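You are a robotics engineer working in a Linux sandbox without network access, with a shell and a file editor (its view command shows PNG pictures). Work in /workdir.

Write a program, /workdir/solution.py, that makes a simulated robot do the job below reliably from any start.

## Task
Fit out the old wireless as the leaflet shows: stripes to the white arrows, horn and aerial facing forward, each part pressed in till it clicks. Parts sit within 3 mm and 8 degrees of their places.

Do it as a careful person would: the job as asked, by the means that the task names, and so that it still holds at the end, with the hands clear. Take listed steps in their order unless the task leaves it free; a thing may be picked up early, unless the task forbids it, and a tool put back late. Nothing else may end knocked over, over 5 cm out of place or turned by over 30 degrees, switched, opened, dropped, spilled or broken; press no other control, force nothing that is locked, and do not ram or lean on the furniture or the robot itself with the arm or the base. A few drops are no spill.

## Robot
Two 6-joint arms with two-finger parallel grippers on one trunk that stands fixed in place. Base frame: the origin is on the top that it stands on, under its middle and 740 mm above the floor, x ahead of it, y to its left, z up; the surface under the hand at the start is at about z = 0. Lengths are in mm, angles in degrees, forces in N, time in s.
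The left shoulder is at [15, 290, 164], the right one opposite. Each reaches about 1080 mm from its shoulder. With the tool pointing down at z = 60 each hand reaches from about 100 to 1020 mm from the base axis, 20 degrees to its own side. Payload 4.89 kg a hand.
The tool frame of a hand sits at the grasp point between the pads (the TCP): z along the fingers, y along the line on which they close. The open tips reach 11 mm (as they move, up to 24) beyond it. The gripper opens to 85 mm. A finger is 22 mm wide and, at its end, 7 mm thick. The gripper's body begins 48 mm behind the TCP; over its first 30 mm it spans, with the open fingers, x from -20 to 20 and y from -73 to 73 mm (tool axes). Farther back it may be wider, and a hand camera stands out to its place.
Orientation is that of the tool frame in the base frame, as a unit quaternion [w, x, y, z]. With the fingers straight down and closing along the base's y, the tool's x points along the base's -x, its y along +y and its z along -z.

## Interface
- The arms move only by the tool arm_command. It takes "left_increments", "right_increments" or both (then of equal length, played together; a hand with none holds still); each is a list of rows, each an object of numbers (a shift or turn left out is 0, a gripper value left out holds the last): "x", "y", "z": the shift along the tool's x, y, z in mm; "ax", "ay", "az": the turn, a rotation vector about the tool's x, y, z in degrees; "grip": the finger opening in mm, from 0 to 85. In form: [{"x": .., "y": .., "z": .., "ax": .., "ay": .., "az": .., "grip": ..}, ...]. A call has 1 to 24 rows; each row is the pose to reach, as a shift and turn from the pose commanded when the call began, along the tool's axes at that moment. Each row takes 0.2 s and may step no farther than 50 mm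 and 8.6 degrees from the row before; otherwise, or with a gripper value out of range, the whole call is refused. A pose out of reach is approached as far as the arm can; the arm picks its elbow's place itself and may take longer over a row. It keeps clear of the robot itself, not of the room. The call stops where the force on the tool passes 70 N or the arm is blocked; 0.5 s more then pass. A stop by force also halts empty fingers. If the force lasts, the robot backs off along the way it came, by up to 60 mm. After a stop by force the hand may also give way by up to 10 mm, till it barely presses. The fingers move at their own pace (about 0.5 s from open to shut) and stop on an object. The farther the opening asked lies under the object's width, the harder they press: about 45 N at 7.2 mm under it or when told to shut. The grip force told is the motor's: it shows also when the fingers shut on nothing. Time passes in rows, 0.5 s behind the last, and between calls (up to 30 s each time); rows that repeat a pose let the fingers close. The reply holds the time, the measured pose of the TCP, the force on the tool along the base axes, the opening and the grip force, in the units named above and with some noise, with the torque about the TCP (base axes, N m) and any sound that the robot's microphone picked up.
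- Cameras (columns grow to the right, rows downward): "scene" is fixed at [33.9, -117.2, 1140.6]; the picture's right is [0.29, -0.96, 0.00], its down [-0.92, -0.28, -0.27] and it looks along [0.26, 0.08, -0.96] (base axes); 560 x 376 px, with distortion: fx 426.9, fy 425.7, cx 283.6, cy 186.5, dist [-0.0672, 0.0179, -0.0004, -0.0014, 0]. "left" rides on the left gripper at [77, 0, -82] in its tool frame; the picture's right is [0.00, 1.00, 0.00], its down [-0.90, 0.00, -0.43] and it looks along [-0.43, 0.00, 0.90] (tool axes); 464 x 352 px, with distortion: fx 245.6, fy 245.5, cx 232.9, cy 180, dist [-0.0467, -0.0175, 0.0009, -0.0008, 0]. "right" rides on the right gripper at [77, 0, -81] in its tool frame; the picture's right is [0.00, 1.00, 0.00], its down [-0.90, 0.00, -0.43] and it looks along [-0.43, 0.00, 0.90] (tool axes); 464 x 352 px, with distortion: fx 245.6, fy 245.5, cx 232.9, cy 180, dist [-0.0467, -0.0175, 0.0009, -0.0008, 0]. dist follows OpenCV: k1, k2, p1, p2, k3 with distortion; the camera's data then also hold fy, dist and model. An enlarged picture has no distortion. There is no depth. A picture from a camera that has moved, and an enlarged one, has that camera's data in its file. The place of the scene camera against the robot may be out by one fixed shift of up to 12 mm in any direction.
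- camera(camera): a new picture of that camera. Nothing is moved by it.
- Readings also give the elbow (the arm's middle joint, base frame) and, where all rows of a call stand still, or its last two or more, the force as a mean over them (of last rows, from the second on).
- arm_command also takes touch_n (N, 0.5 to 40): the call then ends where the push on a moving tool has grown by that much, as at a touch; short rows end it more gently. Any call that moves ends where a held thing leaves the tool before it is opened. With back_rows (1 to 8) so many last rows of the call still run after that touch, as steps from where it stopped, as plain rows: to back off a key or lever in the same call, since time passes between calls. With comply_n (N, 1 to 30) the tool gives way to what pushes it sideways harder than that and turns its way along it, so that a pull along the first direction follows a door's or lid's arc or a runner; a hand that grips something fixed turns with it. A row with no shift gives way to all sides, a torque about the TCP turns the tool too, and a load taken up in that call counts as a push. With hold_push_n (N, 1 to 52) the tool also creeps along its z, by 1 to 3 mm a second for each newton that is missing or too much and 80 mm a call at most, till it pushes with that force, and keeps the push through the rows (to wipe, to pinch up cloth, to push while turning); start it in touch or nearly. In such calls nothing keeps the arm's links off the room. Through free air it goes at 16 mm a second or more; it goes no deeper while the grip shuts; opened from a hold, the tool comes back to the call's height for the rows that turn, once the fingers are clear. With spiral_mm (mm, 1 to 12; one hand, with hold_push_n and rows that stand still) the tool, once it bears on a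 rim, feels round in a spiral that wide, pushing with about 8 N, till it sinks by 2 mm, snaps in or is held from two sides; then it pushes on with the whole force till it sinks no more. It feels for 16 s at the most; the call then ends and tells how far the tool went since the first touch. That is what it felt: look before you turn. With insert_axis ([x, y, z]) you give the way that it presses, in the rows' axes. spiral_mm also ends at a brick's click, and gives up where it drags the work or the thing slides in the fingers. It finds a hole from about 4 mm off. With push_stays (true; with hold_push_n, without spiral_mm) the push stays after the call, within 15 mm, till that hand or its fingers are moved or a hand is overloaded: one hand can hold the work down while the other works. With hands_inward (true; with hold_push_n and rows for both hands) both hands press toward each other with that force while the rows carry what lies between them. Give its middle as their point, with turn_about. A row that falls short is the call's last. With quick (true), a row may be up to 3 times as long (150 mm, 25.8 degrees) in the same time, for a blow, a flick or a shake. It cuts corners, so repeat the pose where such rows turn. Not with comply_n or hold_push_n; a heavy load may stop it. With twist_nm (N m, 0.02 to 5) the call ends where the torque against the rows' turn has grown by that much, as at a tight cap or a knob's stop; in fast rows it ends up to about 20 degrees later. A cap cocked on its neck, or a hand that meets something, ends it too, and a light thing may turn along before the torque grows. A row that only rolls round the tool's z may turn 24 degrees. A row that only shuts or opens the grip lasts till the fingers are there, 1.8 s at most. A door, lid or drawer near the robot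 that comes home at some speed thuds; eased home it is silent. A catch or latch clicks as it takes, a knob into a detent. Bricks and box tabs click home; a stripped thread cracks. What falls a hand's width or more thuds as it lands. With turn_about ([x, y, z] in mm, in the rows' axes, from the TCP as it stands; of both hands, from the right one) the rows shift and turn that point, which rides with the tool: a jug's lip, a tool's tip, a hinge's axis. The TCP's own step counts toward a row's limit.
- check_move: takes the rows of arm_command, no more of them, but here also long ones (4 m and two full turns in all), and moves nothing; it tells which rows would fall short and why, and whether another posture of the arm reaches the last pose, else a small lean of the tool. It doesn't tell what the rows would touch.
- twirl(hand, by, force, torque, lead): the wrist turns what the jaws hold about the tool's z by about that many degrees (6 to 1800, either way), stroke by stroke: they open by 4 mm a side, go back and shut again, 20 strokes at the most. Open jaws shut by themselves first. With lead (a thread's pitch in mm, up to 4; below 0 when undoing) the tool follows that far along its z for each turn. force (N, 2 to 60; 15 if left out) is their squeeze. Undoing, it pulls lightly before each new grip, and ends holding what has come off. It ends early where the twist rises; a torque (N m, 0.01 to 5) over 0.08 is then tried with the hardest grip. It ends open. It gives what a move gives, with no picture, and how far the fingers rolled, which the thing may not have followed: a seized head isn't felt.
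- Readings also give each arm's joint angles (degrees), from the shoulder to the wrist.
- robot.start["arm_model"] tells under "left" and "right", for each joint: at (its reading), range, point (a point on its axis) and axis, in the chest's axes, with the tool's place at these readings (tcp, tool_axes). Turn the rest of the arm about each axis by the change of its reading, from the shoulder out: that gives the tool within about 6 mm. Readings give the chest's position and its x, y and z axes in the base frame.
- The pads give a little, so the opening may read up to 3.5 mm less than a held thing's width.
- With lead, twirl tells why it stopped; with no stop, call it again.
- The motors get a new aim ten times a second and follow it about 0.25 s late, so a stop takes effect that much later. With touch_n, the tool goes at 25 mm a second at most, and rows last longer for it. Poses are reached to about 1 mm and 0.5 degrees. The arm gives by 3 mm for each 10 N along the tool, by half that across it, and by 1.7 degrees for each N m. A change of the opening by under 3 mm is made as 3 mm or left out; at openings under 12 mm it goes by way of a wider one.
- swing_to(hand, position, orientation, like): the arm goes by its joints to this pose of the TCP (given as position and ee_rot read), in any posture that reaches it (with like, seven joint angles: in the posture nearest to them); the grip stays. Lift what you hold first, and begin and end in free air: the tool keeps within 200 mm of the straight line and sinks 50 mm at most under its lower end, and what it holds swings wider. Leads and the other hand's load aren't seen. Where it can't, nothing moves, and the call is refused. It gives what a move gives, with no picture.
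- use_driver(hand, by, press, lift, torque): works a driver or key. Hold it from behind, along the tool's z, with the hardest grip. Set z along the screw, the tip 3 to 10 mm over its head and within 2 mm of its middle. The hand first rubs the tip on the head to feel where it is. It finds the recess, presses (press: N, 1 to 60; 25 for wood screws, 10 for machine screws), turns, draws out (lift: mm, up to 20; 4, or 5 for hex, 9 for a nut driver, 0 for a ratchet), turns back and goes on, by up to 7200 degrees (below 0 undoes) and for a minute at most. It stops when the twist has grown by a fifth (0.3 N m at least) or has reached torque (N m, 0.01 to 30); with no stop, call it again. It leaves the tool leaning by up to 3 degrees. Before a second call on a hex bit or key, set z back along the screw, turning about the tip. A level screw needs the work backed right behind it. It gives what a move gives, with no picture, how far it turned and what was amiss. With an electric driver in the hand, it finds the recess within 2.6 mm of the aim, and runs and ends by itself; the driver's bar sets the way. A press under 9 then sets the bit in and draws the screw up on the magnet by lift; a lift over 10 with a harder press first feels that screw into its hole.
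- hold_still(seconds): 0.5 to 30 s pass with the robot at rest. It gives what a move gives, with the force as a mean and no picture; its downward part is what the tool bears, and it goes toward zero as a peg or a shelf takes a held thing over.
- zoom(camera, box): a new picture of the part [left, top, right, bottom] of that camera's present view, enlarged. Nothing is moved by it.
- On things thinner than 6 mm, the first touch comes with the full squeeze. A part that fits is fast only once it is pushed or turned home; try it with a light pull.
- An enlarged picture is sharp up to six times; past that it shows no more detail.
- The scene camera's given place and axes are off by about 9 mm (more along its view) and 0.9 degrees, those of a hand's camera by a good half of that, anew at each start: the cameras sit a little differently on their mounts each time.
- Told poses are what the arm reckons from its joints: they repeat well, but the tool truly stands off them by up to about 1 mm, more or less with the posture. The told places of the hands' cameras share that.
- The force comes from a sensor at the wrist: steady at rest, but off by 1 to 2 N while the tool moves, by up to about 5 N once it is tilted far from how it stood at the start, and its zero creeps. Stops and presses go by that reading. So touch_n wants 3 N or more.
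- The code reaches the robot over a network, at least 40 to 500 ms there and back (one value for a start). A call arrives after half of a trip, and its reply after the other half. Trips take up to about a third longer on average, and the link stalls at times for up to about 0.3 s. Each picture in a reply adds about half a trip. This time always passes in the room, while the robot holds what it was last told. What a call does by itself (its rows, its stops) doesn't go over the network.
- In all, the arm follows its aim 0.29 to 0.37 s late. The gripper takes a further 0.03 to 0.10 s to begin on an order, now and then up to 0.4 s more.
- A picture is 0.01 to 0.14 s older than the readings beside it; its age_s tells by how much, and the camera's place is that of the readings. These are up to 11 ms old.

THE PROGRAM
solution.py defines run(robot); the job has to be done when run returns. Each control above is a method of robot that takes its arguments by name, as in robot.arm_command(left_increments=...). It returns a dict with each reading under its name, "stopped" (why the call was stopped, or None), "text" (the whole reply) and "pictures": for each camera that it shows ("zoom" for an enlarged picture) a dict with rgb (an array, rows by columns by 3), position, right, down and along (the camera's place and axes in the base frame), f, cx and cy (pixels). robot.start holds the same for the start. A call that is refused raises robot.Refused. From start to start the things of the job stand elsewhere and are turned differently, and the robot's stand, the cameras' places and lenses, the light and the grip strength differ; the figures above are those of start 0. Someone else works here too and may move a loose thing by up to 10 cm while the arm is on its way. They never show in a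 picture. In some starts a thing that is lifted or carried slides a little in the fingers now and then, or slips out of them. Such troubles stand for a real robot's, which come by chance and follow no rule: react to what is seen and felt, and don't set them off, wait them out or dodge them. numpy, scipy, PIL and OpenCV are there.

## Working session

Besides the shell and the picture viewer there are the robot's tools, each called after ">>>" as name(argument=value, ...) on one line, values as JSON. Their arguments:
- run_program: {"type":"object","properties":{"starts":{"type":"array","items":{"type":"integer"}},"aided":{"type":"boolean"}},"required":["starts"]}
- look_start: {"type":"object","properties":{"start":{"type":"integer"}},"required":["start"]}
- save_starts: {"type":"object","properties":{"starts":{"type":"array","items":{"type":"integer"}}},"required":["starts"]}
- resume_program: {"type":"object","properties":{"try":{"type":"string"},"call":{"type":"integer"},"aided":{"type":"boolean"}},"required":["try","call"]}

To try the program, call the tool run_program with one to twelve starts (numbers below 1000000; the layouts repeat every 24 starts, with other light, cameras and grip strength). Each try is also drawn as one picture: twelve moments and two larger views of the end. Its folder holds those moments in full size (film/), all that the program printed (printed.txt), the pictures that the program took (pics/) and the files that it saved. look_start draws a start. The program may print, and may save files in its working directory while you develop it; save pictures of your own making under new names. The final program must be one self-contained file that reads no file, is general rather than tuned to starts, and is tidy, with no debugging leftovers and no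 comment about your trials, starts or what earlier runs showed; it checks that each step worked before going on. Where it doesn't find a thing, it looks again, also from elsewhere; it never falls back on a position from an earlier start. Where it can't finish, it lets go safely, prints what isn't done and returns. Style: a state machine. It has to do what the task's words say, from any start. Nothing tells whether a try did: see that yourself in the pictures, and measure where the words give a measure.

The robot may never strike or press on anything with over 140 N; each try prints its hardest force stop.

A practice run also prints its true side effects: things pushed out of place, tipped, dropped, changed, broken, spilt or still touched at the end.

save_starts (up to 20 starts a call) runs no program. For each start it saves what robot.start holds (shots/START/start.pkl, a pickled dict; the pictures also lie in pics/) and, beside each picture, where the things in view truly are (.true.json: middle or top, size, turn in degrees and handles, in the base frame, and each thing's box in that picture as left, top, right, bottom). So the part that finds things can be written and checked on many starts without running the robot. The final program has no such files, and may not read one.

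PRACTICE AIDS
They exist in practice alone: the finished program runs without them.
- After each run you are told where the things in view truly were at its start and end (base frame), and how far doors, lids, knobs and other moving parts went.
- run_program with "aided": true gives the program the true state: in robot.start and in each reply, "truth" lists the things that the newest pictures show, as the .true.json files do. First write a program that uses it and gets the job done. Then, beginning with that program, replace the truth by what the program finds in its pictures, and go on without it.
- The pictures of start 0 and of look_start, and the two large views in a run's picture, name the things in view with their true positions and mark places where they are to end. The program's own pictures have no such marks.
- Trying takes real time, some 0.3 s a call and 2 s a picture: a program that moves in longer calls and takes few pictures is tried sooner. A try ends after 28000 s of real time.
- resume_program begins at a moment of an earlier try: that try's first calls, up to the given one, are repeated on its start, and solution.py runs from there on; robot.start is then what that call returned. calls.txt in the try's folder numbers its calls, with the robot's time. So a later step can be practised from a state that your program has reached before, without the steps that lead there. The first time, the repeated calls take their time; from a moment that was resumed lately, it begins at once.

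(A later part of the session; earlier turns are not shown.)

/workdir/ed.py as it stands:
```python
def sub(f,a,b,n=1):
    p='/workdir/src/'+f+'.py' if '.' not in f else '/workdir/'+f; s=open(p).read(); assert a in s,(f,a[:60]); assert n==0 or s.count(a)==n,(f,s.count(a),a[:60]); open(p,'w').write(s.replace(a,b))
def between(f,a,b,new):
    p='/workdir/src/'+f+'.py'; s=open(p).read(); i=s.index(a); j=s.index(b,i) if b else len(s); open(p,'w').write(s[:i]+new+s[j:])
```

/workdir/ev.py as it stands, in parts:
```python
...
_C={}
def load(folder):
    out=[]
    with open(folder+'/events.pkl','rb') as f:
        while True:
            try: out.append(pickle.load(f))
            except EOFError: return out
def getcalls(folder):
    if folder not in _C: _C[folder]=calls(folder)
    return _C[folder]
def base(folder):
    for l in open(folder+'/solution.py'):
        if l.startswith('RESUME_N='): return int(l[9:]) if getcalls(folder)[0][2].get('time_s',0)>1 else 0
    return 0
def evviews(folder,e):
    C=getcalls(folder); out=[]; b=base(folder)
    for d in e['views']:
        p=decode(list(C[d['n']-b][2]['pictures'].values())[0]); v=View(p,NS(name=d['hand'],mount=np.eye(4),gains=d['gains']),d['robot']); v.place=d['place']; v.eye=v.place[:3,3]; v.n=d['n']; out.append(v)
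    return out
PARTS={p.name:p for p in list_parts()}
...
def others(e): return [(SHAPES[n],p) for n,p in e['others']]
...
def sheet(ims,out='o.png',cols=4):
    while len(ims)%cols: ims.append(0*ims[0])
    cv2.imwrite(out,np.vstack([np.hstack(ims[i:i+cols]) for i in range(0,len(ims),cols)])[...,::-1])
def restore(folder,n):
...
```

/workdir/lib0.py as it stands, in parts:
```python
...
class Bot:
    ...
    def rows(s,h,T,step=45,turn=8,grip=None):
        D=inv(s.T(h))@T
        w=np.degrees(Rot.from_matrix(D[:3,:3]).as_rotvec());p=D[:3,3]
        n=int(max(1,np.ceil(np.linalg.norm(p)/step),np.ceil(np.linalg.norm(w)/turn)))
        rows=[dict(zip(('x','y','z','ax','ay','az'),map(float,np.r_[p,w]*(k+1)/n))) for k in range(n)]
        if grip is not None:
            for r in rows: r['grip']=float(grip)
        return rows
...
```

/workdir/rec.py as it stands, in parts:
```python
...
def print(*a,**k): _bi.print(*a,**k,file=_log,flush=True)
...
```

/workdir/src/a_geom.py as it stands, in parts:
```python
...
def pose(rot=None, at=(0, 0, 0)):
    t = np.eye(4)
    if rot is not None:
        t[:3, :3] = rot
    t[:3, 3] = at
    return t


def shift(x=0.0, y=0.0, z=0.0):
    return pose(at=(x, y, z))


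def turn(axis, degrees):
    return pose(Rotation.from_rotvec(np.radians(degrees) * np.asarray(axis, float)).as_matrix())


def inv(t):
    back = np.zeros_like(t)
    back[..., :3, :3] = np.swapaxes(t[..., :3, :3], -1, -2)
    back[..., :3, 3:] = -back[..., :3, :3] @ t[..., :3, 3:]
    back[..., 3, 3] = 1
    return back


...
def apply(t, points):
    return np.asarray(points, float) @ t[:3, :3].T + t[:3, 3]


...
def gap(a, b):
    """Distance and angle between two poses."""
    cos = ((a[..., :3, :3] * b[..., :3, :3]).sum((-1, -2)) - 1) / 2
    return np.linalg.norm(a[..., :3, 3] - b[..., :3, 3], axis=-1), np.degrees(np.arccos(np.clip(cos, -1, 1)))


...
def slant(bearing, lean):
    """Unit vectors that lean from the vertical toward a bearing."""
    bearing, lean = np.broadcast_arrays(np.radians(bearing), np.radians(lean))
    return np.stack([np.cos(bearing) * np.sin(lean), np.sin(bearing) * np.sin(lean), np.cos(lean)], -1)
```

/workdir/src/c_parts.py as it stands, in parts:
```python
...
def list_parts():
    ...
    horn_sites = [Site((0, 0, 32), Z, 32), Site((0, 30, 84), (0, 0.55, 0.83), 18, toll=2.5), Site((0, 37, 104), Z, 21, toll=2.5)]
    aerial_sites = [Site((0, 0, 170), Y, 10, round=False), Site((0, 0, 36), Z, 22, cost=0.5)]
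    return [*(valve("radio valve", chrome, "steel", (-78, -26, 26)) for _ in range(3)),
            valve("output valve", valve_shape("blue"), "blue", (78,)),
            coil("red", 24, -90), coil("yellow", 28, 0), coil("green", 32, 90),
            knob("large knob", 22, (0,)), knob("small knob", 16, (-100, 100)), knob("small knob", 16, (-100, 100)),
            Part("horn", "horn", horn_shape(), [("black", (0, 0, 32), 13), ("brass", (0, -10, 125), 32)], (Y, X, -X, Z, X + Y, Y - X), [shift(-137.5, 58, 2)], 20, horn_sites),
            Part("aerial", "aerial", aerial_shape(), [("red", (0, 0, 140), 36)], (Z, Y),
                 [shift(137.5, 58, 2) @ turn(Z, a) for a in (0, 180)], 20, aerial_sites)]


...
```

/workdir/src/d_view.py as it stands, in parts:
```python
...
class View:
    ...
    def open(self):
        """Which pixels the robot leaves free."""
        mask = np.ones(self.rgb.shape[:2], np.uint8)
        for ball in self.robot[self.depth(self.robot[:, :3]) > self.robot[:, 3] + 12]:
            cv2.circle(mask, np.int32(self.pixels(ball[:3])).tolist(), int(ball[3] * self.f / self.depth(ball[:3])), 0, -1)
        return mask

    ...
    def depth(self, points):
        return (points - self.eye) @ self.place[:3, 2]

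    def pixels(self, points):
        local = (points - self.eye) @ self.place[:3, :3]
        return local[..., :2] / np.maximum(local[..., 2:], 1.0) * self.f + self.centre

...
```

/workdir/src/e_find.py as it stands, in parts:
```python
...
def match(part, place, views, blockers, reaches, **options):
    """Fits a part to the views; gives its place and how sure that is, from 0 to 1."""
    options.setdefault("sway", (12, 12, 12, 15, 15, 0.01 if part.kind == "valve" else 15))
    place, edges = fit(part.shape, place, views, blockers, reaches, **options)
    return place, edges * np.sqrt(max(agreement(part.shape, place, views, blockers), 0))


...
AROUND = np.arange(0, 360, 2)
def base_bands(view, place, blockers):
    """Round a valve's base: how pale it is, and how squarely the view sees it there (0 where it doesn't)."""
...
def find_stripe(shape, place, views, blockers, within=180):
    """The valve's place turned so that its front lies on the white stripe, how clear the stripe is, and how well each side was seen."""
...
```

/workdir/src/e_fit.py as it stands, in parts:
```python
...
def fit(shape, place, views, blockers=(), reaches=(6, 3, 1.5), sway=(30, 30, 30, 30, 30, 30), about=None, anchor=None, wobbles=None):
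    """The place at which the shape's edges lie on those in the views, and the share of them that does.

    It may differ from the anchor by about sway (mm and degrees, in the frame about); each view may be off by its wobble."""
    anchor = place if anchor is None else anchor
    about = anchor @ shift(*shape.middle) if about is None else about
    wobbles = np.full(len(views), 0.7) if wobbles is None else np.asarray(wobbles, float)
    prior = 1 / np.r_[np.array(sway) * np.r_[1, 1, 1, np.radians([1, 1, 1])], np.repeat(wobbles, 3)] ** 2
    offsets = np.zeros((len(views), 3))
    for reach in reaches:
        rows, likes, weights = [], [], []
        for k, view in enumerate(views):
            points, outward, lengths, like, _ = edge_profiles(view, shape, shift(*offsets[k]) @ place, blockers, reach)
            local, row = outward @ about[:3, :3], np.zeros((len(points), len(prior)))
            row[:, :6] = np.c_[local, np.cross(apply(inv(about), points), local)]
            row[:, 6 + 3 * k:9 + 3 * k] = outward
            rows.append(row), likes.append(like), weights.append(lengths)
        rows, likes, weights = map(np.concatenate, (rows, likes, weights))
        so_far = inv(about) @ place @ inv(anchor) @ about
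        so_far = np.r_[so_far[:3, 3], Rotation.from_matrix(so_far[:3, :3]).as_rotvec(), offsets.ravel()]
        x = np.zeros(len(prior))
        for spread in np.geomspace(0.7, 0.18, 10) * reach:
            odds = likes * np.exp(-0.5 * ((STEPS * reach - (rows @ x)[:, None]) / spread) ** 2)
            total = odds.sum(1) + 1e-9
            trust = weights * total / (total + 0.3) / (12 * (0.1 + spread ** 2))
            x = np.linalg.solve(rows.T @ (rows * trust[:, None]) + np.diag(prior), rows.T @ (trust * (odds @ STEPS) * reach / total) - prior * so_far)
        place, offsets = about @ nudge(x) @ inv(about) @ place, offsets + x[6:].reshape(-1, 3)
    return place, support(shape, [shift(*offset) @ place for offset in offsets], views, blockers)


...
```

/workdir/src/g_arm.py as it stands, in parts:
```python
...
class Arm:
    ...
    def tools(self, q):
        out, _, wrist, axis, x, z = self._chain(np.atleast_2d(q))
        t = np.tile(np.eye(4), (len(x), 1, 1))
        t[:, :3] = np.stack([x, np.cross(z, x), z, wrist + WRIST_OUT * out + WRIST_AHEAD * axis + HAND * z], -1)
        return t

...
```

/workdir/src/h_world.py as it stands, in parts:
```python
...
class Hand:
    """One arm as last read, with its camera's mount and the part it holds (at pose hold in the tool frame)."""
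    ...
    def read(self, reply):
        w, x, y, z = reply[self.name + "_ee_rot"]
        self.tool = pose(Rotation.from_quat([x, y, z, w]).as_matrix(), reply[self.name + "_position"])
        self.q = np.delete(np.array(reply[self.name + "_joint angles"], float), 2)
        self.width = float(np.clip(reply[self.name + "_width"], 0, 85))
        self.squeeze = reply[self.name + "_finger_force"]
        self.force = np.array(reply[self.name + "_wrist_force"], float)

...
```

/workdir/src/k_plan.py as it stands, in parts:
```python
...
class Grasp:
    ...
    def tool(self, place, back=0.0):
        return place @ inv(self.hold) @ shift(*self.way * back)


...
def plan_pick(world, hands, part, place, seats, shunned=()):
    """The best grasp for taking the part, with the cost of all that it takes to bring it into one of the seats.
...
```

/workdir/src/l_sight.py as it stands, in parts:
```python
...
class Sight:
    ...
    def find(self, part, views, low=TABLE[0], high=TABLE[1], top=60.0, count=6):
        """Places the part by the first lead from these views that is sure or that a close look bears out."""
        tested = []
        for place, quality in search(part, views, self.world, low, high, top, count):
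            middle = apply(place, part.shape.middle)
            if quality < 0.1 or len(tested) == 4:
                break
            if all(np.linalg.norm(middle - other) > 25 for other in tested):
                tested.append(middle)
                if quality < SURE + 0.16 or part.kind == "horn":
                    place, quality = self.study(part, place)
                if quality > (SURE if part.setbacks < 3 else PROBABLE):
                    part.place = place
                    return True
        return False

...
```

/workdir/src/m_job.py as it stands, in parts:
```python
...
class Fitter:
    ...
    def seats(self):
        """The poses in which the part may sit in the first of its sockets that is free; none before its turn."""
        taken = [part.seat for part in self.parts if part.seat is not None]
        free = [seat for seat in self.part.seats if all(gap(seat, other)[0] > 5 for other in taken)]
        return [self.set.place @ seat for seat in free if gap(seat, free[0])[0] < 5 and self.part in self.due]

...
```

```bash
cd /workdir; export OMP_NUM_THREADS=1 OPENBLAS_NUM_THREADS=1; grep -A10 "did not get hold" runs/018_start26/log.txt | cut -c1-150; cat > t54.py <<'E'
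from ev import *
C=getcalls('runs/018_start24')
for k in (563,565,566,567,577,578):
    n,kw,r=C[k]; print(k,[round(v,1) for v in kw['right_increments'][-1].values()],r['right_joint angles'],r['right_position']); print([l[:300] for l in r['text'].split('\n') if not l.startswith(('left_','right_','chest','time'))])
print(C[0][2]['arm_model']['right']['joints'][-1] if 'joints' in C[0][2]['arm_model']['right'] else C[0][2]['arm_model']['right'].keys())
E
python t54.py; cat src/g_arm.py | sed -n 1,118p
```

```text
small knob: the fingers did not get hold of it
[489 1176s] RECOVER 
[490 1177s] REVIEW 
   [497] find small knob [ 425. -190.   24.]
[497 1190s] EXAMINE small knob
   [501] study small knob q0.55 at [ 425. -190.   23.] err[ 0.1 -0.8 -0. ] tilt 0/0 yaw -156/-156
[501 1211s] PICK right site 4 depth 20 cost 4.0 lean 30 open 38 w 40.3
   [508] last look d[-0.1 -0.2 -0.1] r[-0.2 -0.3  0.8] err[ 0.1 -0.5 -0.1] tilt 0/0 yaw -155/-156
   [513] track 1v q0.51  d[-0.3 -0.3 -0.1] r[ 0.2 -0.4 -0.1] err[-0.3 -0.1 -0.1] tilt 0/0 yaw -155/-156
[513 1239s] CARRY right site 4 depth 19 cost 1.5 lean 29 open 30 w 25.9
   [515] set True [ 0.6  0.2 -0.4] -0.17
563 [20.0, -28.2, 59.0, 4.5, -10.0, -94.8] [5.4, -13.2, 0.0, 116.7, 103.5, 90.0, -104.8] [429.7, -250.1, 244.8]
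["right joints allow a turn about the tool's z of: [280.0, -70.0]"]
565 [-0.7, -0.4, -0.3, 0.1, 0.0, -0.2] [5.6, -13.1, 0.0, 116.6, 103.5, 90.0, -105.2] [430.0, -249.1, 244.7]
["right joints allow a turn about the tool's z of: [280.0, -70.0]"]
566 [0.4, 0.6, 0.1, -0.0, -0.0, 0.4] [5.4, -13.2, 0.0, 116.7, 103.5, 90.0, -104.8] [429.6, -250.0, 244.7]
["right joints allow a turn about the tool's z of: [280.0, -70.0]"]
567 [-0.8, -0.0, -0.1, -0.0, -0.0, -0.2] [5.6, -13.2, 0.0, 116.6, 103.5, 90.0, -105.1] [429.2, -248.7, 244.6]
["right joints allow a turn about the tool's z of: [280.0, -70.0]"]
577 [-85.9, 122.0, 125.4, -13.4, -17.4, -45.9] [-9.9, -9.8, 0.0, 121.1, 99.2, 71.4, -124.5] [433.6, -271.2, 195.3]
["right joints allow a turn about the tool's z of: [300.0, -50.0]"]
578 [0.1, 0.9, -0.1, -0.1, -0.1, -0.1] [-10.1, -9.9, 0.0, 121.2, 99.1, 71.4, -124.7] [433.1, -272.1, 195.2]
["right joints allow a turn about the tool's z of: [300.0, -50.0]"]
dict_keys(['at', 'range', 'point', 'axis', 'slides', 'tcp', 'tool_axes'])


# ---------------------------------------------------------------- the arms
# Joint vectors hold the six moving joints in degrees; functions take whole stacks of them.

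UPPER_ARM, FOREARM, SHOULDER_OUT, WRIST_OUT, WRIST_AHEAD, HAND = 425.0, 392.0, 138.0, 134.0, 100.0, 242.0
RESTS = np.array([(j1, j2, j4, j2 + j4, 90, 0) for j2, j4 in ((-20, 47), (-15, 50), (-30, 90)) for j1 in (60, 35, 10, -20, -50, -85)], float)
CAMERA = frame((-0.43, 0, 0.903), (-0.903, 0, -0.43), (77, 0, -81.5))


def tip_reach(width):
    """How far the finger tips lie beyond the TCP at this opening."""
    return np.sqrt(57.15 ** 2 - (width / 2 - 5.35) ** 2) - 32.6


def hand_balls(width):
    """The gripper as balls (x, y, z, radius) in the tool frame; the first PAD_BALLS are the fingers' ends."""
    y, z = width / 2, tip_reach(width)
    ends = [(x, y + 3.5, z - back, 3.9) for x in (-7.7, 0, 7.7) for back in (3.3, 10, 17, 24, 31)]
    ends += [(0, y + 8, z - back, 6) for back in (12, 21, 30)]
    links = [(x, y + out, z - back, 11) for x in (-6, 6) for out, back in ((8, 44), (23, 49))]
    links += [(0, (y + 25) * (1 - s) + 62 * s, (z - 52) * (1 - s) - 80 * s, 15) for s in (0.35, 0.7, 1)]
    links += [(x, y / 2 + 9, z / 2 - 66, 10) for x in (-10, 10)] + [(0, 14, -66, 19), (0, 24, -86, 23)]
    body = [(0, 0, -66, 19), (0, 0, -120, 43), (0, 0, -150, 43), (50, 0, -118, 14), (79, 0, -97, 27),
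            (-43, -7, -92, 15), (-43, 7, -92, 15), (-40, 0, -108, 20)]
    ends, links = np.array(ends), np.array(links)
    return np.concatenate([ends, ends * (1, -1, 1, 1), links, links * (1, -1, 1, 1), body])


PAD_BALLS = 36


def place_balls(poses, balls):
    """Balls given in one frame, carried to each of a stack of poses."""
    centres = np.einsum("nij,kj->nki", poses[:, :3, :3], balls[:, :3]) + poses[:, None, :3, 3]
    return np.concatenate([centres, np.broadcast_to(balls[:, 3:], centres.shape[:2] + (1,))], -1)


def ball_gap(a, b):
    """The least gap between stacks of balls (n, k, 4) and (n or 1, m, 4)."""
    count = 1 + 200000 // (a.shape[1] * b.shape[1] + 1)
    if len(a) > count:
        return np.concatenate([ball_gap(a[k:k + count], b[k:k + count] if len(b) > 1 else b) for k in range(0, len(a), count)])
    p, q = a[..., :3], b[..., :3]
    square = (p * p).sum(-1)[:, :, None] + (q * q).sum(-1)[:, None] - 2 * p @ q.transpose(0, 2, 1)
    return (np.sqrt(np.maximum(square, 0)) - a[:, :, None, 3] - b[:, None, :, 3]).min((1, 2), initial=999)


class Arm:
    """Kinematics of one arm in its elbow-up, wrist-forward posture."""

    def __init__(self, name, start):
        model = start["arm_model"][name]
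        self.side = -1.0 if name == "left" else 1.0
        self.base = np.asarray(start["chest position"], float) + model["point"][0]
        self.range = np.delete(np.array(model["range"], float), 2, 0) + (4, -4)
        self.range[4] = (24, 156)
        self.column = np.array([(*self.base[:2], z, r) for z, r in ((20, 80), (70, 70), (120, 66), (170, 68))], float)
        self.tucked = np.concatenate([self.column, self.link_balls(RESTS[0])[0][0]])

    def _plane(self, j1):
        h = self.side * np.radians(j1)
        return np.stack([np.cos(h), np.sin(h), 0 * h], -1), np.stack([-np.sin(h), np.cos(h), 0 * h], -1)

    def _chain(self, q):
        ahead, across = self._plane(q[:, 0])
        j2, j4, j5, j6, j7 = np.radians(q[:, 1:].T)[..., None]
        elbow = self.base + UPPER_ARM * (np.sin(j2) * ahead + np.cos(j2) * Z)
        wrist = elbow + FOREARM * (np.sin(j2 + j4) * ahead + np.cos(j2 + j4) * Z)
        axis = np.cos(j2 + j4 - j5) * ahead - np.sin(j2 + j4 - j5) * Z
        out = self.side * across
        z = np.cos(j6) * out + np.sin(j6) * np.cross(across, axis)
        x = -np.cos(j7) * axis - self.side * np.sin(j7) * np.cross(z, axis)
        return out, elbow, wrist, axis, x, z

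    def tools(self, q):
        out, _, wrist, axis, x, z = self._chain(np.atleast_2d(q))
        t = np.tile(np.eye(4), (len(x), 1, 1))
        t[:, :3] = np.stack([x, np.cross(z, x), z, wrist + WRIST_OUT * out + WRIST_AHEAD * axis + HAND * z], -1)
        return t

    def joints(self, tools):
        """Joint vectors for a stack of tool poses, and which of them can be reached."""
        tools = np.reshape(tools, (-1, 4, 4))
        x, z = tools[:, :3, 0], tools[:, :3, 2]
        centre = tools[:, :3, 3] - HAND * z - self.base
        radius = np.hypot(centre[:, 0], centre[:, 1])
        j1 = wrap(np.degrees(self.side * np.arctan2(centre[:, 1], centre[:, 0]) - np.arcsin(WRIST_OUT / np.maximum(radius, WRIST_OUT))))
        ahead, across = self._plane(j1)
        axis = unit(np.cross(z, across))
        wrist = centre - WRIST_AHEAD * axis
        a, b = (wrist * ahead).sum(1), wrist[:, 2]
        j4 = np.arccos(np.clip((a * a + b * b - UPPER_ARM ** 2 - FOREARM ** 2) / (2 * UPPER_ARM * FOREARM), -1, 1))
        j2 = np.arctan2(a, b) - np.arctan2(FOREARM * np.sin(j4), UPPER_ARM + FOREARM * np.cos(j4))
        j5 = j2 + j4 - np.arctan2(-axis[:, 2], (axis * ahead).sum(1))
        j6 = np.arccos(np.clip(self.side * (z * across).sum(1), -1, 1))
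        j7 = np.arctan2(-self.side * (x * np.cross(z, axis)).sum(1), -(x * axis).sum(1))
        q = np.column_stack([j1, *np.degrees([j2, j4, j5, j6, j7])])
        q[:, 3] = wrap(q[:, 3] - 100) + 100
        return q, self.allows(q)

    def allows(self, q):
        """Which postures lie within the joints' ranges and away from the singular ones."""
        j2, j4, j5 = np.radians(q[:, 1:4].T)
        ahead = UPPER_ARM * np.sin(j2) + FOREARM * np.sin(j2 + j4) + WRIST_AHEAD * np.cos(j2 + j4 - j5)
        return ((q >= self.range[:, 0]) & (q <= self.range[:, 1])).all(1) & (q[:, 2] > 18) & (ahead > 100)

    def link_balls(self, q):
        """The links as three stacks of balls: shoulder and upper arm, forearm, wrist."""
        out, elbow, wrist, axis, _, z = self._chain(np.atleast_2d(q))
        centre = wrist + WRIST_OUT * out + WRIST_AHEAD * axis
        upper = [(self.base + o * out, 63) for o in (30, 75, 118, 158)] + [(elbow + o * out, 62) for o in (25, 85, 145)]
        upper += [(self.base + (elbow - self.base) * s + SHOULDER_OUT * out, 54) for s in np.linspace(0.14, 0.74, 6)]
        upper += [(self.base + (elbow - self.base) * s + 158 * out, 75) for s in (0.81, 0.92, 1.02)]
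        fore = [(elbow + (wrist - elbow) * s + 7 * out, 46) for s in np.linspace(0.15, 0.88, 7)]
        hand = [(wrist + o * out, 48) for o in (-5, 65, WRIST_OUT)] + [(centre - o * axis, 48) for o in (120, 50, 0)]
        hand += [(centre + o * z, 46) for o in (-22, 45)]
        return [np.stack([np.c_[p, np.full(len(p), r)] for p, r in group], 1) for group in (upper, fore, hand)]
```

```bash
cd /workdir; export OMP_NUM_THREADS=1 OPENBLAS_NUM_THREADS=1; cat > t54.py <<'E'
from ev import *
for s in (24,26,27,28,31,33,34,35):
    C=getcalls(f'runs/018_start{s}'); H={n:Hand(n,C[0][2]) for n in('left','right')}; E={n:[] for n in H}
    for k,(n,kw,r) in enumerate(C):
        if 'left_ee_rot' in r:
            for h in H.values():
                h.read(r); T=h.arm.tools(h.q)[0]; E[h.name].append([*(h.tool[:3,3]-T[:3,3]),gap(h.tool,T)[1]])
                if s==24 and k in(563,577,588) and h.name=='right': print(k,np.round(E['right'][-1],1))
    for n,e in E.items(): e=np.array(e); print(s,n,'mean',e.mean(0).round(1),'max',np.abs(e).max(0).round(1),'>3:',(np.linalg.norm(e[:,:3],axis=1)>3).mean().round(2))
    del C; import ev; ev._C.clear()
E
python t54.py
```

```text
563 [-0.1  0.3  0.3  0. ]
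577 [-0.2 -0.3 -0.1  0.1]
588 [-0.   0.2 -0.3  0. ]
24 left mean [ 0.   0.  -0.2  0.1] max [0.8 1.  1.2 0.2] >3: 0.0
24 right mean [ 0.  -0.  -0.2  0.1] max [0.9 0.6 1.4 0.2] >3: 0.0
26 left mean [-0.   0.1 -0.1  0.1] max [0.7 0.8 1.1 0.2] >3: 0.0
26 right mean [-0.   0.1 -0.1  0.1] max [1.  0.8 1.1 0.3] >3: 0.0
27 left mean [-0.   0.   0.1  0.1] max [0.9 0.7 1.1 0.2] >3: 0.0
27 right mean [ 0.  -0.   0.1  0.1] max [0.9 0.7 1.2 0.2] >3: 0.0
28 left mean [ 0.1  0.3 -0.   0.1] max [1.  1.  1.2 0.2] >3: 0.0
28 right mean [ 0.1  0.3 -0.1  0.1] max [0.8 0.9 1.  0.2] >3: 0.0
31 left mean [ 0.2  0.1 -0.   0.1] max [1.  0.6 1.1 0.2] >3: 0.0
31 right mean [ 0.2  0.1 -0.1  0.1] max [1.1 0.7 1.2 0.2] >3: 0.0
33 left mean [ 0.1 -0.1  0.1  0.1] max [0.9 0.9 1.4 0.2] >3: 0.0
33 right mean [ 0.1 -0.1  0.1  0.1] max [0.9 0.8 1.2 0.2] >3: 0.0
34 left mean [ 0.   0.2 -0.2  0.1] max [0.9 1.  1.2 0.2] >3: 0.0
34 right mean [-0.   0.2 -0.1  0.1] max [1.1 0.9 1.2 0.2] >3: 0.0
35 left mean [ 0.2 -0.  -0.   0.1] max [0.9 0.7 1.  0.2] >3: 0.0
35 right mean [ 0.2  0.  -0.1  0.1] max [1.  0.7 1.1 0.2] >3: 0.0
```

```bash
cd /workdir; export OMP_NUM_THREADS=1 OPENBLAS_NUM_THREADS=1; cat > t55.py <<'E'
from ev import *
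import glob
for f in sorted(glob.glob('runs/01[678]_start*')):
    bad=[]; sets=0
    for e in load(f):
        R=e['after'][:3,:3]; d=np.abs(R.T@R-np.eye(3)).max()
        if d>1e-5: bad.append(f"{e['n']} {e['part'][:6]} {d:.0e}")
        for n,p in e['others']:
            if n in('set','valve board'): sets=max(sets,np.abs(p[:3,:3].T@p[:3,:3]-np.eye(3)).max())
    print(f[5:],f'set {sets:.0e}',len(bad),bad[:3],bad[-2:])
E
python t55.py; cat src/a_geom.py | sed -n 1,92p; grep -n "inv(" src/f_set.py src/j_calib.py
```

```text
016_start0 set 2e-15 0 [] []
016_start1 set 3e-12 0 [] []
016_start10 set 0e+00 0 [] []
016_start11 set 2e-12 0 [] []
016_start2 set 3e-12 0 [] []
016_start3 set 7e-16 0 [] []
016_start4 set 3e-13 0 [] []
016_start5 set 0e+00 0 [] []
016_start6 set 0e+00 0 [] []
016_start7 set 1e-15 0 [] []
016_start8 set 2e-15 4 ['582 large  1e-05', '599 large  1e-04', '615 large  1e-03'] ['615 large  1e-03', '631 large  1e-02']
016_start9 set 2e-11 0 [] []
017_start0 set 1e-12 4 ['279 radio  4e-05', '286 radio  4e-05', '304 radio  2e-02'] ['304 radio  2e-02', '310 radio  2e-02']
017_start1 set 1e-12 0 [] []
017_start10 set 9e-12 0 [] []
017_start3 set 9e-16 0 [] []
017_start5 set 9e-13 3 ['615 aerial 3e-05', '620 aerial 3e-05', '629 aerial 3e-05'] ['620 aerial 3e-05', '629 aerial 3e-05']
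017_start6 set 2e-13 0 [] []
017_start7 set 4e-16 0 [] []
017_start8 set 5e-12 0 [] []
018_start24 set 1e-11 2 ['560 aerial 7e-03', '574 aerial 7e-02'] ['560 aerial 7e-03', '574 aerial 7e-02']
018_start26 set 1e-12 0 [] []
018_start27 set 2e-12 2 ['607 aerial 6e-05', '617 aerial 6e-05'] ['607 aerial 6e-05', '617 aerial 6e-05']
018_start28 set 1e-13 0 [] []
018_start31 set 3e-12 0 [] []
018_start33 set 9e-13 3 ['698 aerial 2e-04', '707 aerial 1e-03', '717 aerial 1e-03'] ['707 aerial 1e-03', '717 aerial 1e-03']
018_start34 set 2e-12 6 ['328 radio  5e-05', '336 radio  5e-05', '342 radio  3e-04'] ['350 radio  3e-04', '361 radio  3e-04']
018_start35 set 1e-12 0 [] []
from contextlib import contextmanager
from functools import cached_property
from itertools import compress

import cv2
import numpy as np
from scipy import ndimage
from scipy.optimize import least_squares
from scipy.sparse.csgraph import dijkstra
from scipy.spatial import ConvexHull
from scipy.spatial.transform import Rotation

# ---------------------------------------------------------------- poses (4 x 4, mm)

X, Y, Z = np.eye(3)


def pose(rot=None, at=(0, 0, 0)):
    t = np.eye(4)
    if rot is not None:
        t[:3, :3] = rot
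    t[:3, 3] = at
    return t


def shift(x=0.0, y=0.0, z=0.0):
    return pose(at=(x, y, z))


def turn(axis, degrees):
    return pose(Rotation.from_rotvec(np.radians(degrees) * np.asarray(axis, float)).as_matrix())


def inv(t):
    back = np.zeros_like(t)
    back[..., :3, :3] = np.swapaxes(t[..., :3, :3], -1, -2)
    back[..., :3, 3:] = -back[..., :3, :3] @ t[..., :3, 3:]
    back[..., 3, 3] = 1
    return back


def nudge(v):
    """The pose for a shift v[:3] and a rotation vector v[3:6] in radians."""
    return pose(Rotation.from_rotvec(v[3:6]).as_matrix(), v[:3])


def apply(t, points):
    return np.asarray(points, float) @ t[:3, :3].T + t[:3, 3]


def unit(v):
    v = np.asarray(v, float)
    return v / np.maximum(np.linalg.norm(v, axis=-1, keepdims=True), 1e-9)


def frame(z, y_hint, at=(0, 0, 0)):
    """The pose with this z axis whose y axis lies nearest to the hint."""
    z = unit(z)
    x = np.cross(y_hint, z)
    if np.linalg.norm(x) < 1e-6:
        x = np.cross(np.roll(z, 1) * (1, -1, 2), z)
    x = unit(x)
    return pose(np.column_stack([x, np.cross(z, x), z]), at)


def angle(a, b):
    return np.degrees(np.arccos(np.clip((unit(a) * unit(b)).sum(-1), -1, 1)))


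def gap(a, b):
    """Distance and angle between two poses."""
    cos = ((a[..., :3, :3] * b[..., :3, :3]).sum((-1, -2)) - 1) / 2
    return np.linalg.norm(a[..., :3, 3] - b[..., :3, 3], axis=-1), np.degrees(np.arccos(np.clip(cos, -1, 1)))


def blend(a, b, share):
    d = inv(a) @ b
    return a @ nudge(np.r_[d[:3, 3], Rotation.from_matrix(d[:3, :3]).as_rotvec()] * share)


def heading(v):
    return np.degrees(np.arctan2(v[1], v[0]))


def wrap(degrees, period=360.0):
    return (degrees + period / 2) % period - period / 2


def slant(bearing, lean):
    """Unit vectors that lean from the vertical toward a bearing."""
    bearing, lean = np.broadcast_arrays(np.radians(bearing), np.radians(lean))
    return np.stack([np.cos(bearing) * np.sin(lean), np.sin(bearing) * np.sin(lean), np.cos(lean)], -1)
```

```bash
cd /workdir; export OMP_NUM_THREADS=1 OPENBLAS_NUM_THREADS=1; cat > x1.py <<'E'
from ed import *
sub('a_geom','''def nudge(v):''','''def rigid(t):
    """The pose freed of rounding errors, which grow when poses are built on one another."""
    return pose(Rotation.from_matrix(t[:3, :3]).as_matrix(), t[:3, 3])


def nudge(v):''')
sub('e_fit','place, offsets = about @ nudge(x) @ inv(about) @ place,','place, offsets = rigid(about @ nudge(x) @ inv(about) @ place),')
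E
python x1.py; sed -n '/^AROUND/,$p' src/e_find.py; grep -B12 "^\[399 " runs/018_start34/log.txt | cut -c1-150;  grep -B4 "^\[241 " runs/018_start27/log.txt | cut -c1-150; cat > t56.py <<'E'
import re,glob,numpy as np
# stripe errors: track lines with doubt 0/15 and a yaw error
for f in sorted(glob.glob('runs/01[78]_start*/log.txt')):
    part=None; out=[]
    for l in open(f):
        m=re.match(r'\[\d+ \d+s\] EXAMINE (.*)',l)
        if m: part=m[1].strip()
        m=re.match(r'\s+\[(\d+)\] track (\d)v q([\d.]+) doubt (\d+).*tilt (\d+)/(\d+) yaw (-?\d+)/(-?\d+)',l)
        if m and int(m[4])<180:
            d=(int(m[7])-int(m[8])+180)%360-180
            if abs(d)>(5 if m[4]=='0' and int(m[5])<5 else 14): out.append(f"{m[1]}:{part[:3]} doubt{m[4]} {d}")
    if out: print(f[5:-8],out)
E
python t56.py
```

```text
AROUND = np.arange(0, 360, 2)


def base_bands(view, place, blockers):
    """Round a valve's base: how pale it is, and how squarely the view sees it there (0 where it doesn't)."""
    normals = slant(AROUND - 90, 90)
    points = apply(place, 13.3 * normals + np.arange(20.0, 35.0, 2)[:, None, None] * Z)
    facing = (unit(view.eye - points[3]) * (normals @ place[:3, :3].T)).sum(1)
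    seen = unhidden(view, points.reshape(-1, 3), blockers).reshape(points.shape[:2]) & (facing > 0.1)
    pale = np.ma.masked_array(sample(view.tone, view.pixels(points))[..., 2], ~seen)
    weight = np.where(seen.sum(0) >= 3, facing, 0)
    pale = np.ma.median(pale, 0).filled(0)
    return pale - (np.percentile(pale[weight > 0], 35) if weight.any() else 0), weight


def find_stripe(shape, place, views, blockers, within=180):
    """The valve's place turned so that its front lies on the white stripe, how clear the stripe is, and how well each side was seen."""
    total, whole, worst = np.zeros(len(AROUND)), np.full(len(AROUND), 0.05), np.full(len(AROUND), 9.0)
    for view in views:
        seen = fit(shape, place, [view], blockers, (3.5, 2, 1.2), (2.5, 2.5, 2.5, 0.7, 0.7, 0.01), place @ shift(z=26))[0]
        pale, weight = base_bands(view, seen, [(shape, seen), *blockers])
        inner = np.sort([np.roll(pale, k) for k in range(-3, 4)], 0)[:4].mean(0)
        sides = [np.where(np.roll(weight, 8 * s) > 0.15, np.mean([np.roll(pale, k * s) for k in (7, 8, 9)], 0), 0) for s in (-1, 1)]
        score = inner - 0.7 * np.maximum(*sides) - 0.3 * np.minimum(*sides)
        weight = np.maximum(weight - 0.25, 0) * (np.roll(weight, 3) * np.roll(weight, -3) > 0)
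        total, whole = total + weight * score, whole + weight
        worst = np.minimum(worst, np.where(weight > 0.25, ndimage.maximum_filter1d(score, 9, mode="wrap"), 9))
    score = np.minimum(total / whole, 2 * worst)
    best = np.where(np.abs(wrap(AROUND)) <= within, score, -9).argmax()
    near = np.maximum(np.roll(score, 5 - best)[:11] - 0.5 * score[best], 1e-6)
    return place @ turn(Z, AROUND[best] + 2 * (near @ np.arange(-5, 6)) / near.sum()), score[best], np.roll(whole, -best)
   [364] height 6.5 off [-0.2  0.1] w 34.5
     [365] heard: snap
   [369] check q0.40 d[-0.2  0.3  0. ] r[0.1 0.  0. ] err[-0.1  0.2  0. ] tilt 0/0 yaw -93/-93
[369 873s] EXAMINE output valve
   [375] study output valve q0.82 at [534. 283.  16.] err[ 0.5 -0.1 -0.5] tilt 85/86 yaw 158/137
   [382] stripe doubt 180 views 5 elev -85
[382 906s] PICK right site 2 depth 16 cost 3.4 lean 2 open 39 w 43.2
   [388] last look d[-0.2 -0.5 -0.4] r[ 0.6  0.3 -0. ] err[ 0.4 -0.6 -1. ] tilt 85/86 yaw 142/137
   [393] track 1v q0.21 doubt 180 d[-0.  -3.5 -1.6] r[-0.1 -0.1 -0. ] err[-0.4 -0.6  8.2] tilt 85/104 yaw 142/152
[393 937s] SCRUTINISE 
   [399] track 2v q0.77 doubt 180 d[ 0.5 -8.5 -0.6] r[19.1  0.6  0.5] err[-0.3  0.2  0.1] tilt 150/150 yaw 72/108
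   [399] stripe doubt 0 views 2 elev 22
[399 947s] HAND_OVER left site 0 depth 5 cost 0.4 lean 0 open 46 w 25.5
   [233] check q0.36 d[0.6 0.1 0. ] r[-0.2  0.3 -0. ] err[-1.5  0.6 -0. ] tilt 0/0 yaw 10/13
[233 592s] EXAMINE output valve
   [241] study output valve q0.80 at [259. 461.  27.] err[-1.7  0.1  0.1] tilt 85/86 yaw -144/-145
   [241] stripe doubt 0 views 2 elev 65
[241 619s] PICK right site 0 depth 16 cost 3.1 lean 48 open 48 w 41.2
017_start0 ['394:rad doubt15 -27']
017_start10 ['166:rad doubt15 17']
017_start5 ['208:rad doubt15 18']
017_start7 ['206:rad doubt15 58']
017_start8 ['131:rad doubt15 40']
018_start27 ['249:out doubt15 24']
018_start28 ['274:out doubt15 17', '283:out doubt15 16', '289:out doubt15 17']
018_start34 ['405:out doubt0 118', '411:out doubt15 118', '421:out doubt15 104', '425:out doubt15 104']
```

```bash
cd /workdir; export OMP_NUM_THREADS=1 OPENBLAS_NUM_THREADS=1; cat > t57.py <<'E'
from ev import *
ims=[]
for f,n in (('018_start34',399),('018_start34',421),('018_start27',241),('018_start27',257)):
    f='runs/'+f
    e=[e for e in load(f) if e['n']==n][-1]; part=PARTS[e['part']]; V=evviews(f,e); p,s,seen=find_stripe(part.shape,e['after'],V,others(e)); print(n,round(s,2),seen[0].round(2),gap(p,e['after'])[1].round())
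    for v in V[:2]:
        P=apply(e['after'],(0,0,26)); R=int(30*v.f/v.depth(P)); c=v.pixels(P); im=cv2.resize(cv2.getRectSubPix(v.rgb,(2*R,2*R),tuple(map(float,c))),(320,320),interpolation=cv2.INTER_CUBIC)
        for z in (13,37): cv2.circle(im,tuple(np.int32((v.pixels(apply(e['after'],(0,-13.3,z)))-c)*160/R+160).tolist()),3,(0,255,0),-1)
        cv2.putText(im,f'{n} {v.hand.name}',(3,18),0,.6,(255,255,0),2); ims.append(im)
sheet(ims)
E
python t57.py
```

```text
399 0.69 0.79 0.0
421 0.25 0.07 104.0
241 0.56 0.69 0.0
257 1.19 0.63 55.0
```

View /workdir/o.png

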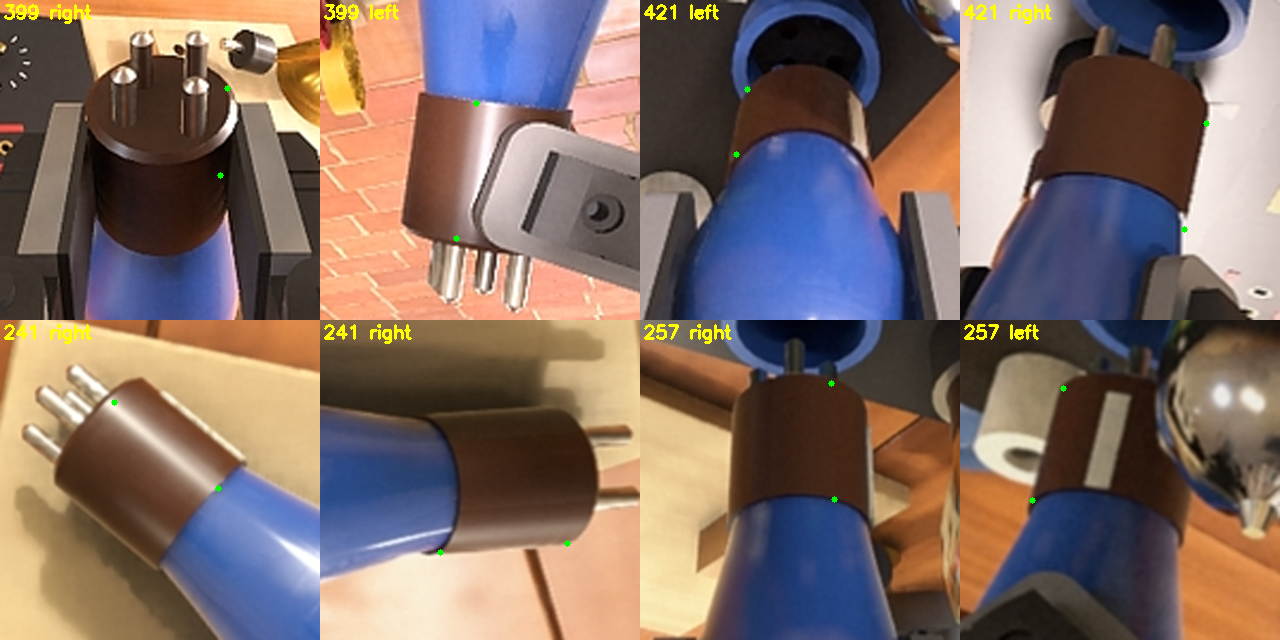

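```bash
cd /workdir; export OMP_NUM_THREADS=1 OPENBLAS_NUM_THREADS=1; cat > t58.py <<'E'
from ev import *
import glob,ev
out=[]
for f in sorted(glob.glob('runs/018_start*')+glob.glob('runs/017_start*')):
    seen_n=set()
    for e in load(f):
        if 'valve' in e['part'] and e['name'] in('stripe','track') and (e['name']=='stripe' or len(e['views'])>1):
            part=PARTS[e['part']]; oth=others(e)
            for v in evviews(f,e):
                if v.n in seen_n: continue
                seen_n.add(v.n); place=e['after']
                at=fit(part.shape,place,[v],oth,(3.5,2,1.2),(2.5,2.5,2.5,.7,.7,.01),place@shift(z=26))[0]
                pale,w=base_bands(v,at,[(part.shape,at),*oth]); P=apply(at,(0,0,26)); R=max(int(20*v.f/v.depth(P)),4)
                im=cv2.resize(cv2.getRectSubPix(v.rgb,(2*R,2*R),tuple(map(float,v.pixels(P)))),(100,100),interpolation=cv2.INTER_AREA)
                pts=apply(at,13.3*slant(AROUND-90,90)+26*Z)
                out.append(dict(f=f,n=v.n,pale=pale,w=w,im=im,px=(v.pixels(pts)-v.pixels(P))*50/R+50,scale=v.f/v.depth(P)))
    ev._C.clear()
pickle.dump(out,open('stripes.pkl','wb')); print(len(out))
E
timeout 570 python t58.py
```

```text
735
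```

```bash
cd /workdir; export OMP_NUM_THREADS=1 OPENBLAS_NUM_THREADS=1; cat > t59.py <<'E'
from ev import *
D=pickle.load(open('stripes.pkl','rb')); rows=[]
def old(pale,weight):
    inner = np.sort([np.roll(pale, k) for k in range(-3, 4)], 0)[:4].mean(0)
    sides = [np.where(np.roll(weight, 8 * s) > 0.15, np.mean([np.roll(pale, k * s) for k in (7, 8, 9)], 0), 0) for s in (-1, 1)]
    score = inner - 0.7 * np.maximum(*sides) - 0.3 * np.minimum(*sides)
    w = np.maximum(weight - 0.25, 0) * (np.roll(weight, 3) * np.roll(weight, -3) > 0)
    return score*w/(w+.05)
for d in D:
    s=old(d['pale'],d['w']); k=s.argmax()
    if s[k]>0.33: rows.append((s[k],k,d))
rows.sort(key=lambda r:r[0]); print(len(rows),np.round([r[0] for r in rows[::12]],2))
ims=[]
for s,k,d in rows[:72]:
    im=d['im'].copy(); cv2.circle(im,tuple(np.int32(d['px'][k]).tolist()),1,(0,255,0),-1); cv2.putText(im,f'{s:.2f}',(1,10),0,.4,(255,255,0),1)
    g=np.zeros((60,100,3),np.uint8); p=np.roll(d['pale'],25-k)[:50]; w=np.roll(d['w'],25-k)[:50]
    for i in range(50):
        if w[i]>0: cv2.line(g,(2*i,50),(2*i,int(50-35*p[i])),(255,255,255),1)
    ims.append(np.vstack([im,g]))
sheet(ims,'o.png',12)
E
python t59.py
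```

```text
344 [0.33 0.36 0.37 0.4  0.43 0.45 0.48 0.5  0.53 0.56 0.57 0.61 0.66 0.69 0.73 0.75 0.79 0.83 0.88 0.92 0.95 0.98 1.03 1.08 1.13 1.19 1.25 1.3  1.34]
```

View /workdir/o.png

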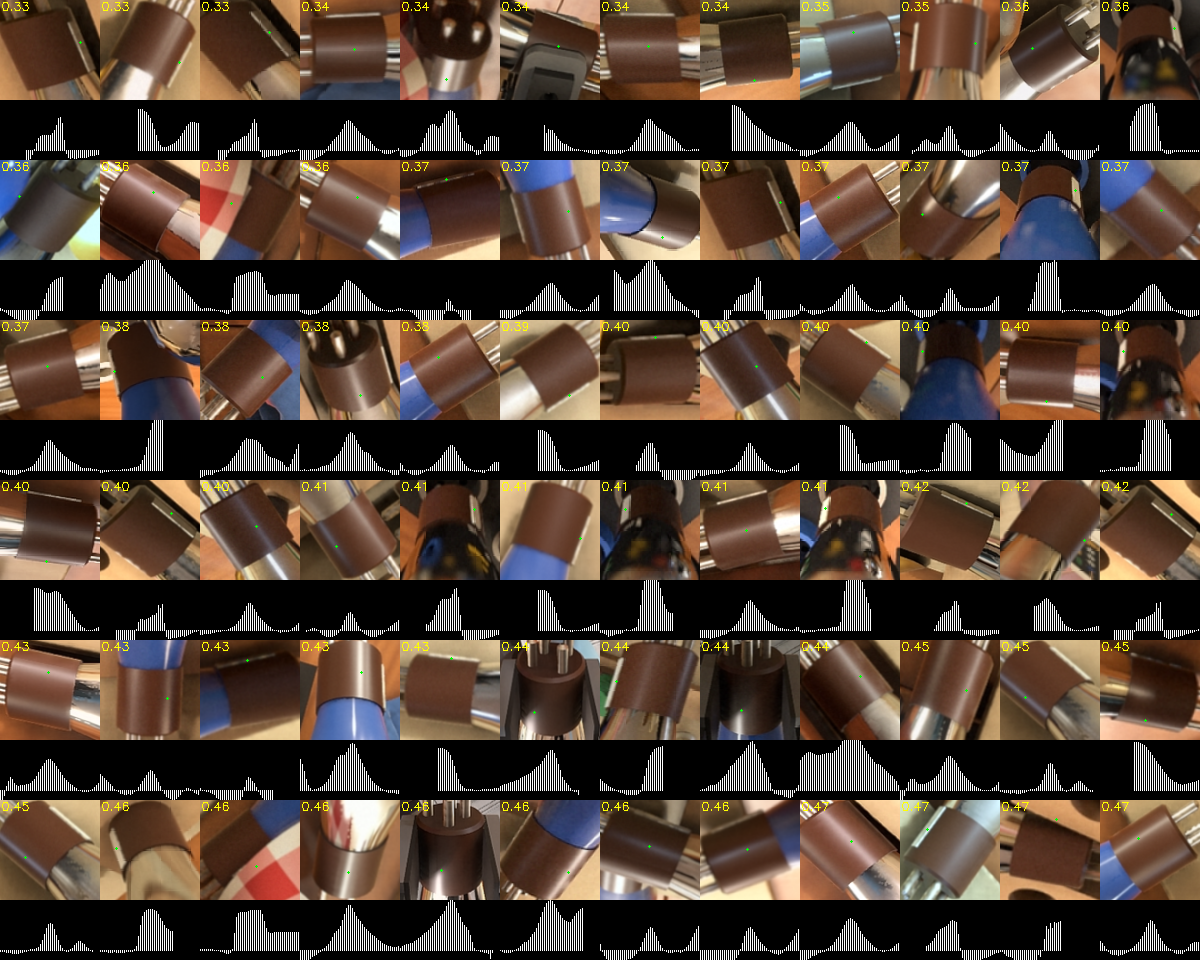

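```bash
cd /workdir; export OMP_NUM_THREADS=1 OPENBLAS_NUM_THREADS=1; cat > t59.py <<'E'
from ev import *
D=pickle.load(open('stripes.pkl','rb')); rows=[]
def old(pale,weight):
    inner = np.sort([np.roll(pale, k) for k in range(-3, 4)], 0)[:4].mean(0)
    sides = [np.where(np.roll(weight, 8 * s) > 0.15, np.mean([np.roll(pale, k * s) for k in (7, 8, 9)], 0), 0) for s in (-1, 1)]
    score = inner - 0.7 * np.maximum(*sides) - 0.3 * np.minimum(*sides)
    w = np.maximum(weight - 0.25, 0) * (np.roll(weight, 3) * np.roll(weight, -3) > 0)
    steep=np.max([(np.roll(pale,k*s)-np.roll(pale,(k+2)*s))*(np.roll(weight,(k+2)*s)>0) for s in(-1,1) for k in range(1,6)],0)
    return score*w/(w+.05),steep
for d in D:
    s,t=old(d['pale'],d['w']); k=s.argmax()
    if s[k]>0.5: rows.append((t[k],s[k],k,d))
rows.sort(key=lambda r:r[0]); print(len(rows),np.round([r[0] for r in rows[::12]],2))
ims=[]
for t,s,k,d in rows[:96]:
    im=d['im'].copy(); cv2.circle(im,tuple(np.int32(d['px'][k]).tolist()),1,(0,255,0),-1); cv2.putText(im,f'{t:.2f} {s:.2f}',(1,10),0,.4,(255,255,0),1)
    ims.append(im)
sheet(ims,'o.png',12)
E
python t59.py
```

```text
261 [0.2  0.32 0.36 0.4  0.49 0.6  0.69 0.74 0.77 0.82 0.85 0.88 0.91 0.94 0.99 1.02 1.06 1.08 1.12 1.16 1.24 1.34]
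```

View /workdir/o.png

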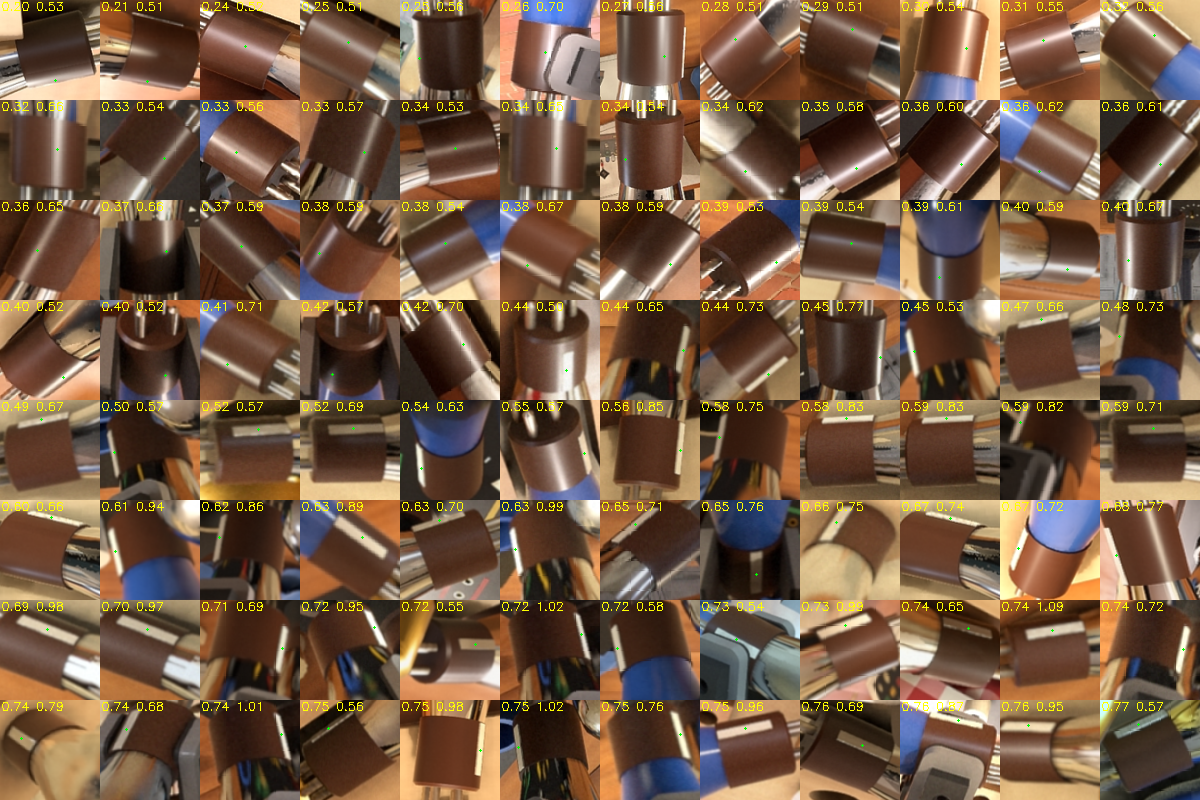

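```bash
cd /workdir; export OMP_NUM_THREADS=1 OPENBLAS_NUM_THREADS=1; cat > x1.py <<'E'
from ed import *
sub('e_find','''        score = inner - 0.7 * np.maximum(*sides) - 0.3 * np.minimum(*sides)
''','''        # The stripe has sharp edges, unlike a gleam on the base.
        steep = np.max([(np.roll(pale, k * s) - np.roll(pale, (k + 2) * s)) * (np.roll(weight, (k + 2) * s) > 0) for s in (-1, 1) for k in range(1, 6)], 0)
        score = (inner - 0.7 * np.maximum(*sides) - 0.3 * np.minimum(*sides)) * np.clip((steep - 0.15) / 0.4, 0, 1)
''')
sub('c_parts','''(Z, Y),
                 [shift(137.5, 58, 2) @ turn(Z, a) for a in (0, 180)], 20, aerial_sites)]''','''(Z, Y), [shift(137.5, 58, 2)], 20, aerial_sites)]''')
sub('m_job','''        part.place = place
        self.grasp = plan_pick(''','''        if part.kind == "aerial" and place[0, 1] < 0:
            # Its two faces are alike; the one toward the robot counts as its front.
            place = place @ turn(Z, 180)
        part.place = place
        self.grasp = plan_pick(''')
E
python x1.py; python t57.py; cat > t60.py <<'E'
from ev import *
for s in (24,26,27,28,31,33,34,35):
    f=f'runs/018_start{s}'; S=pickle.load(open(f+'/states.pkl','rb')); n=[k for k in sorted(S) if sum(t[1] is not None for t in S[k]['things'])==11 and S[k]['state']=='choose'][0]
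    F=restore(f,n); part=F.part=F.parts[-1]; p=rigid(part.place); p=p@turn(Z,180*(p[0,1]<0)); part.place=p
    g=plan_pick(F.world,F.rig.hands,part,p,F.seats()); one=g.cost; part.seats.append(part.seats[0]@turn(Z,180)); g=plan_pick(F.world,F.rig.hands,part,p,F.seats()); print(s,round(one,2),round(g.cost,2))
    import ev; ev._C.clear()
E
python t60.py
```

```text
399 0.2 0.79 0.0
421 0.25 0.07 104.0
241 0.24 0.69 0.0
257 1.19 0.63 55.0
24 0.7 0.7
26 0.68 0.68
27 0.69 0.69
28 0.69 0.69
31 0.69 0.69
33 0.68 0.68
34 0.69 0.69
35 0.7 0.7
```

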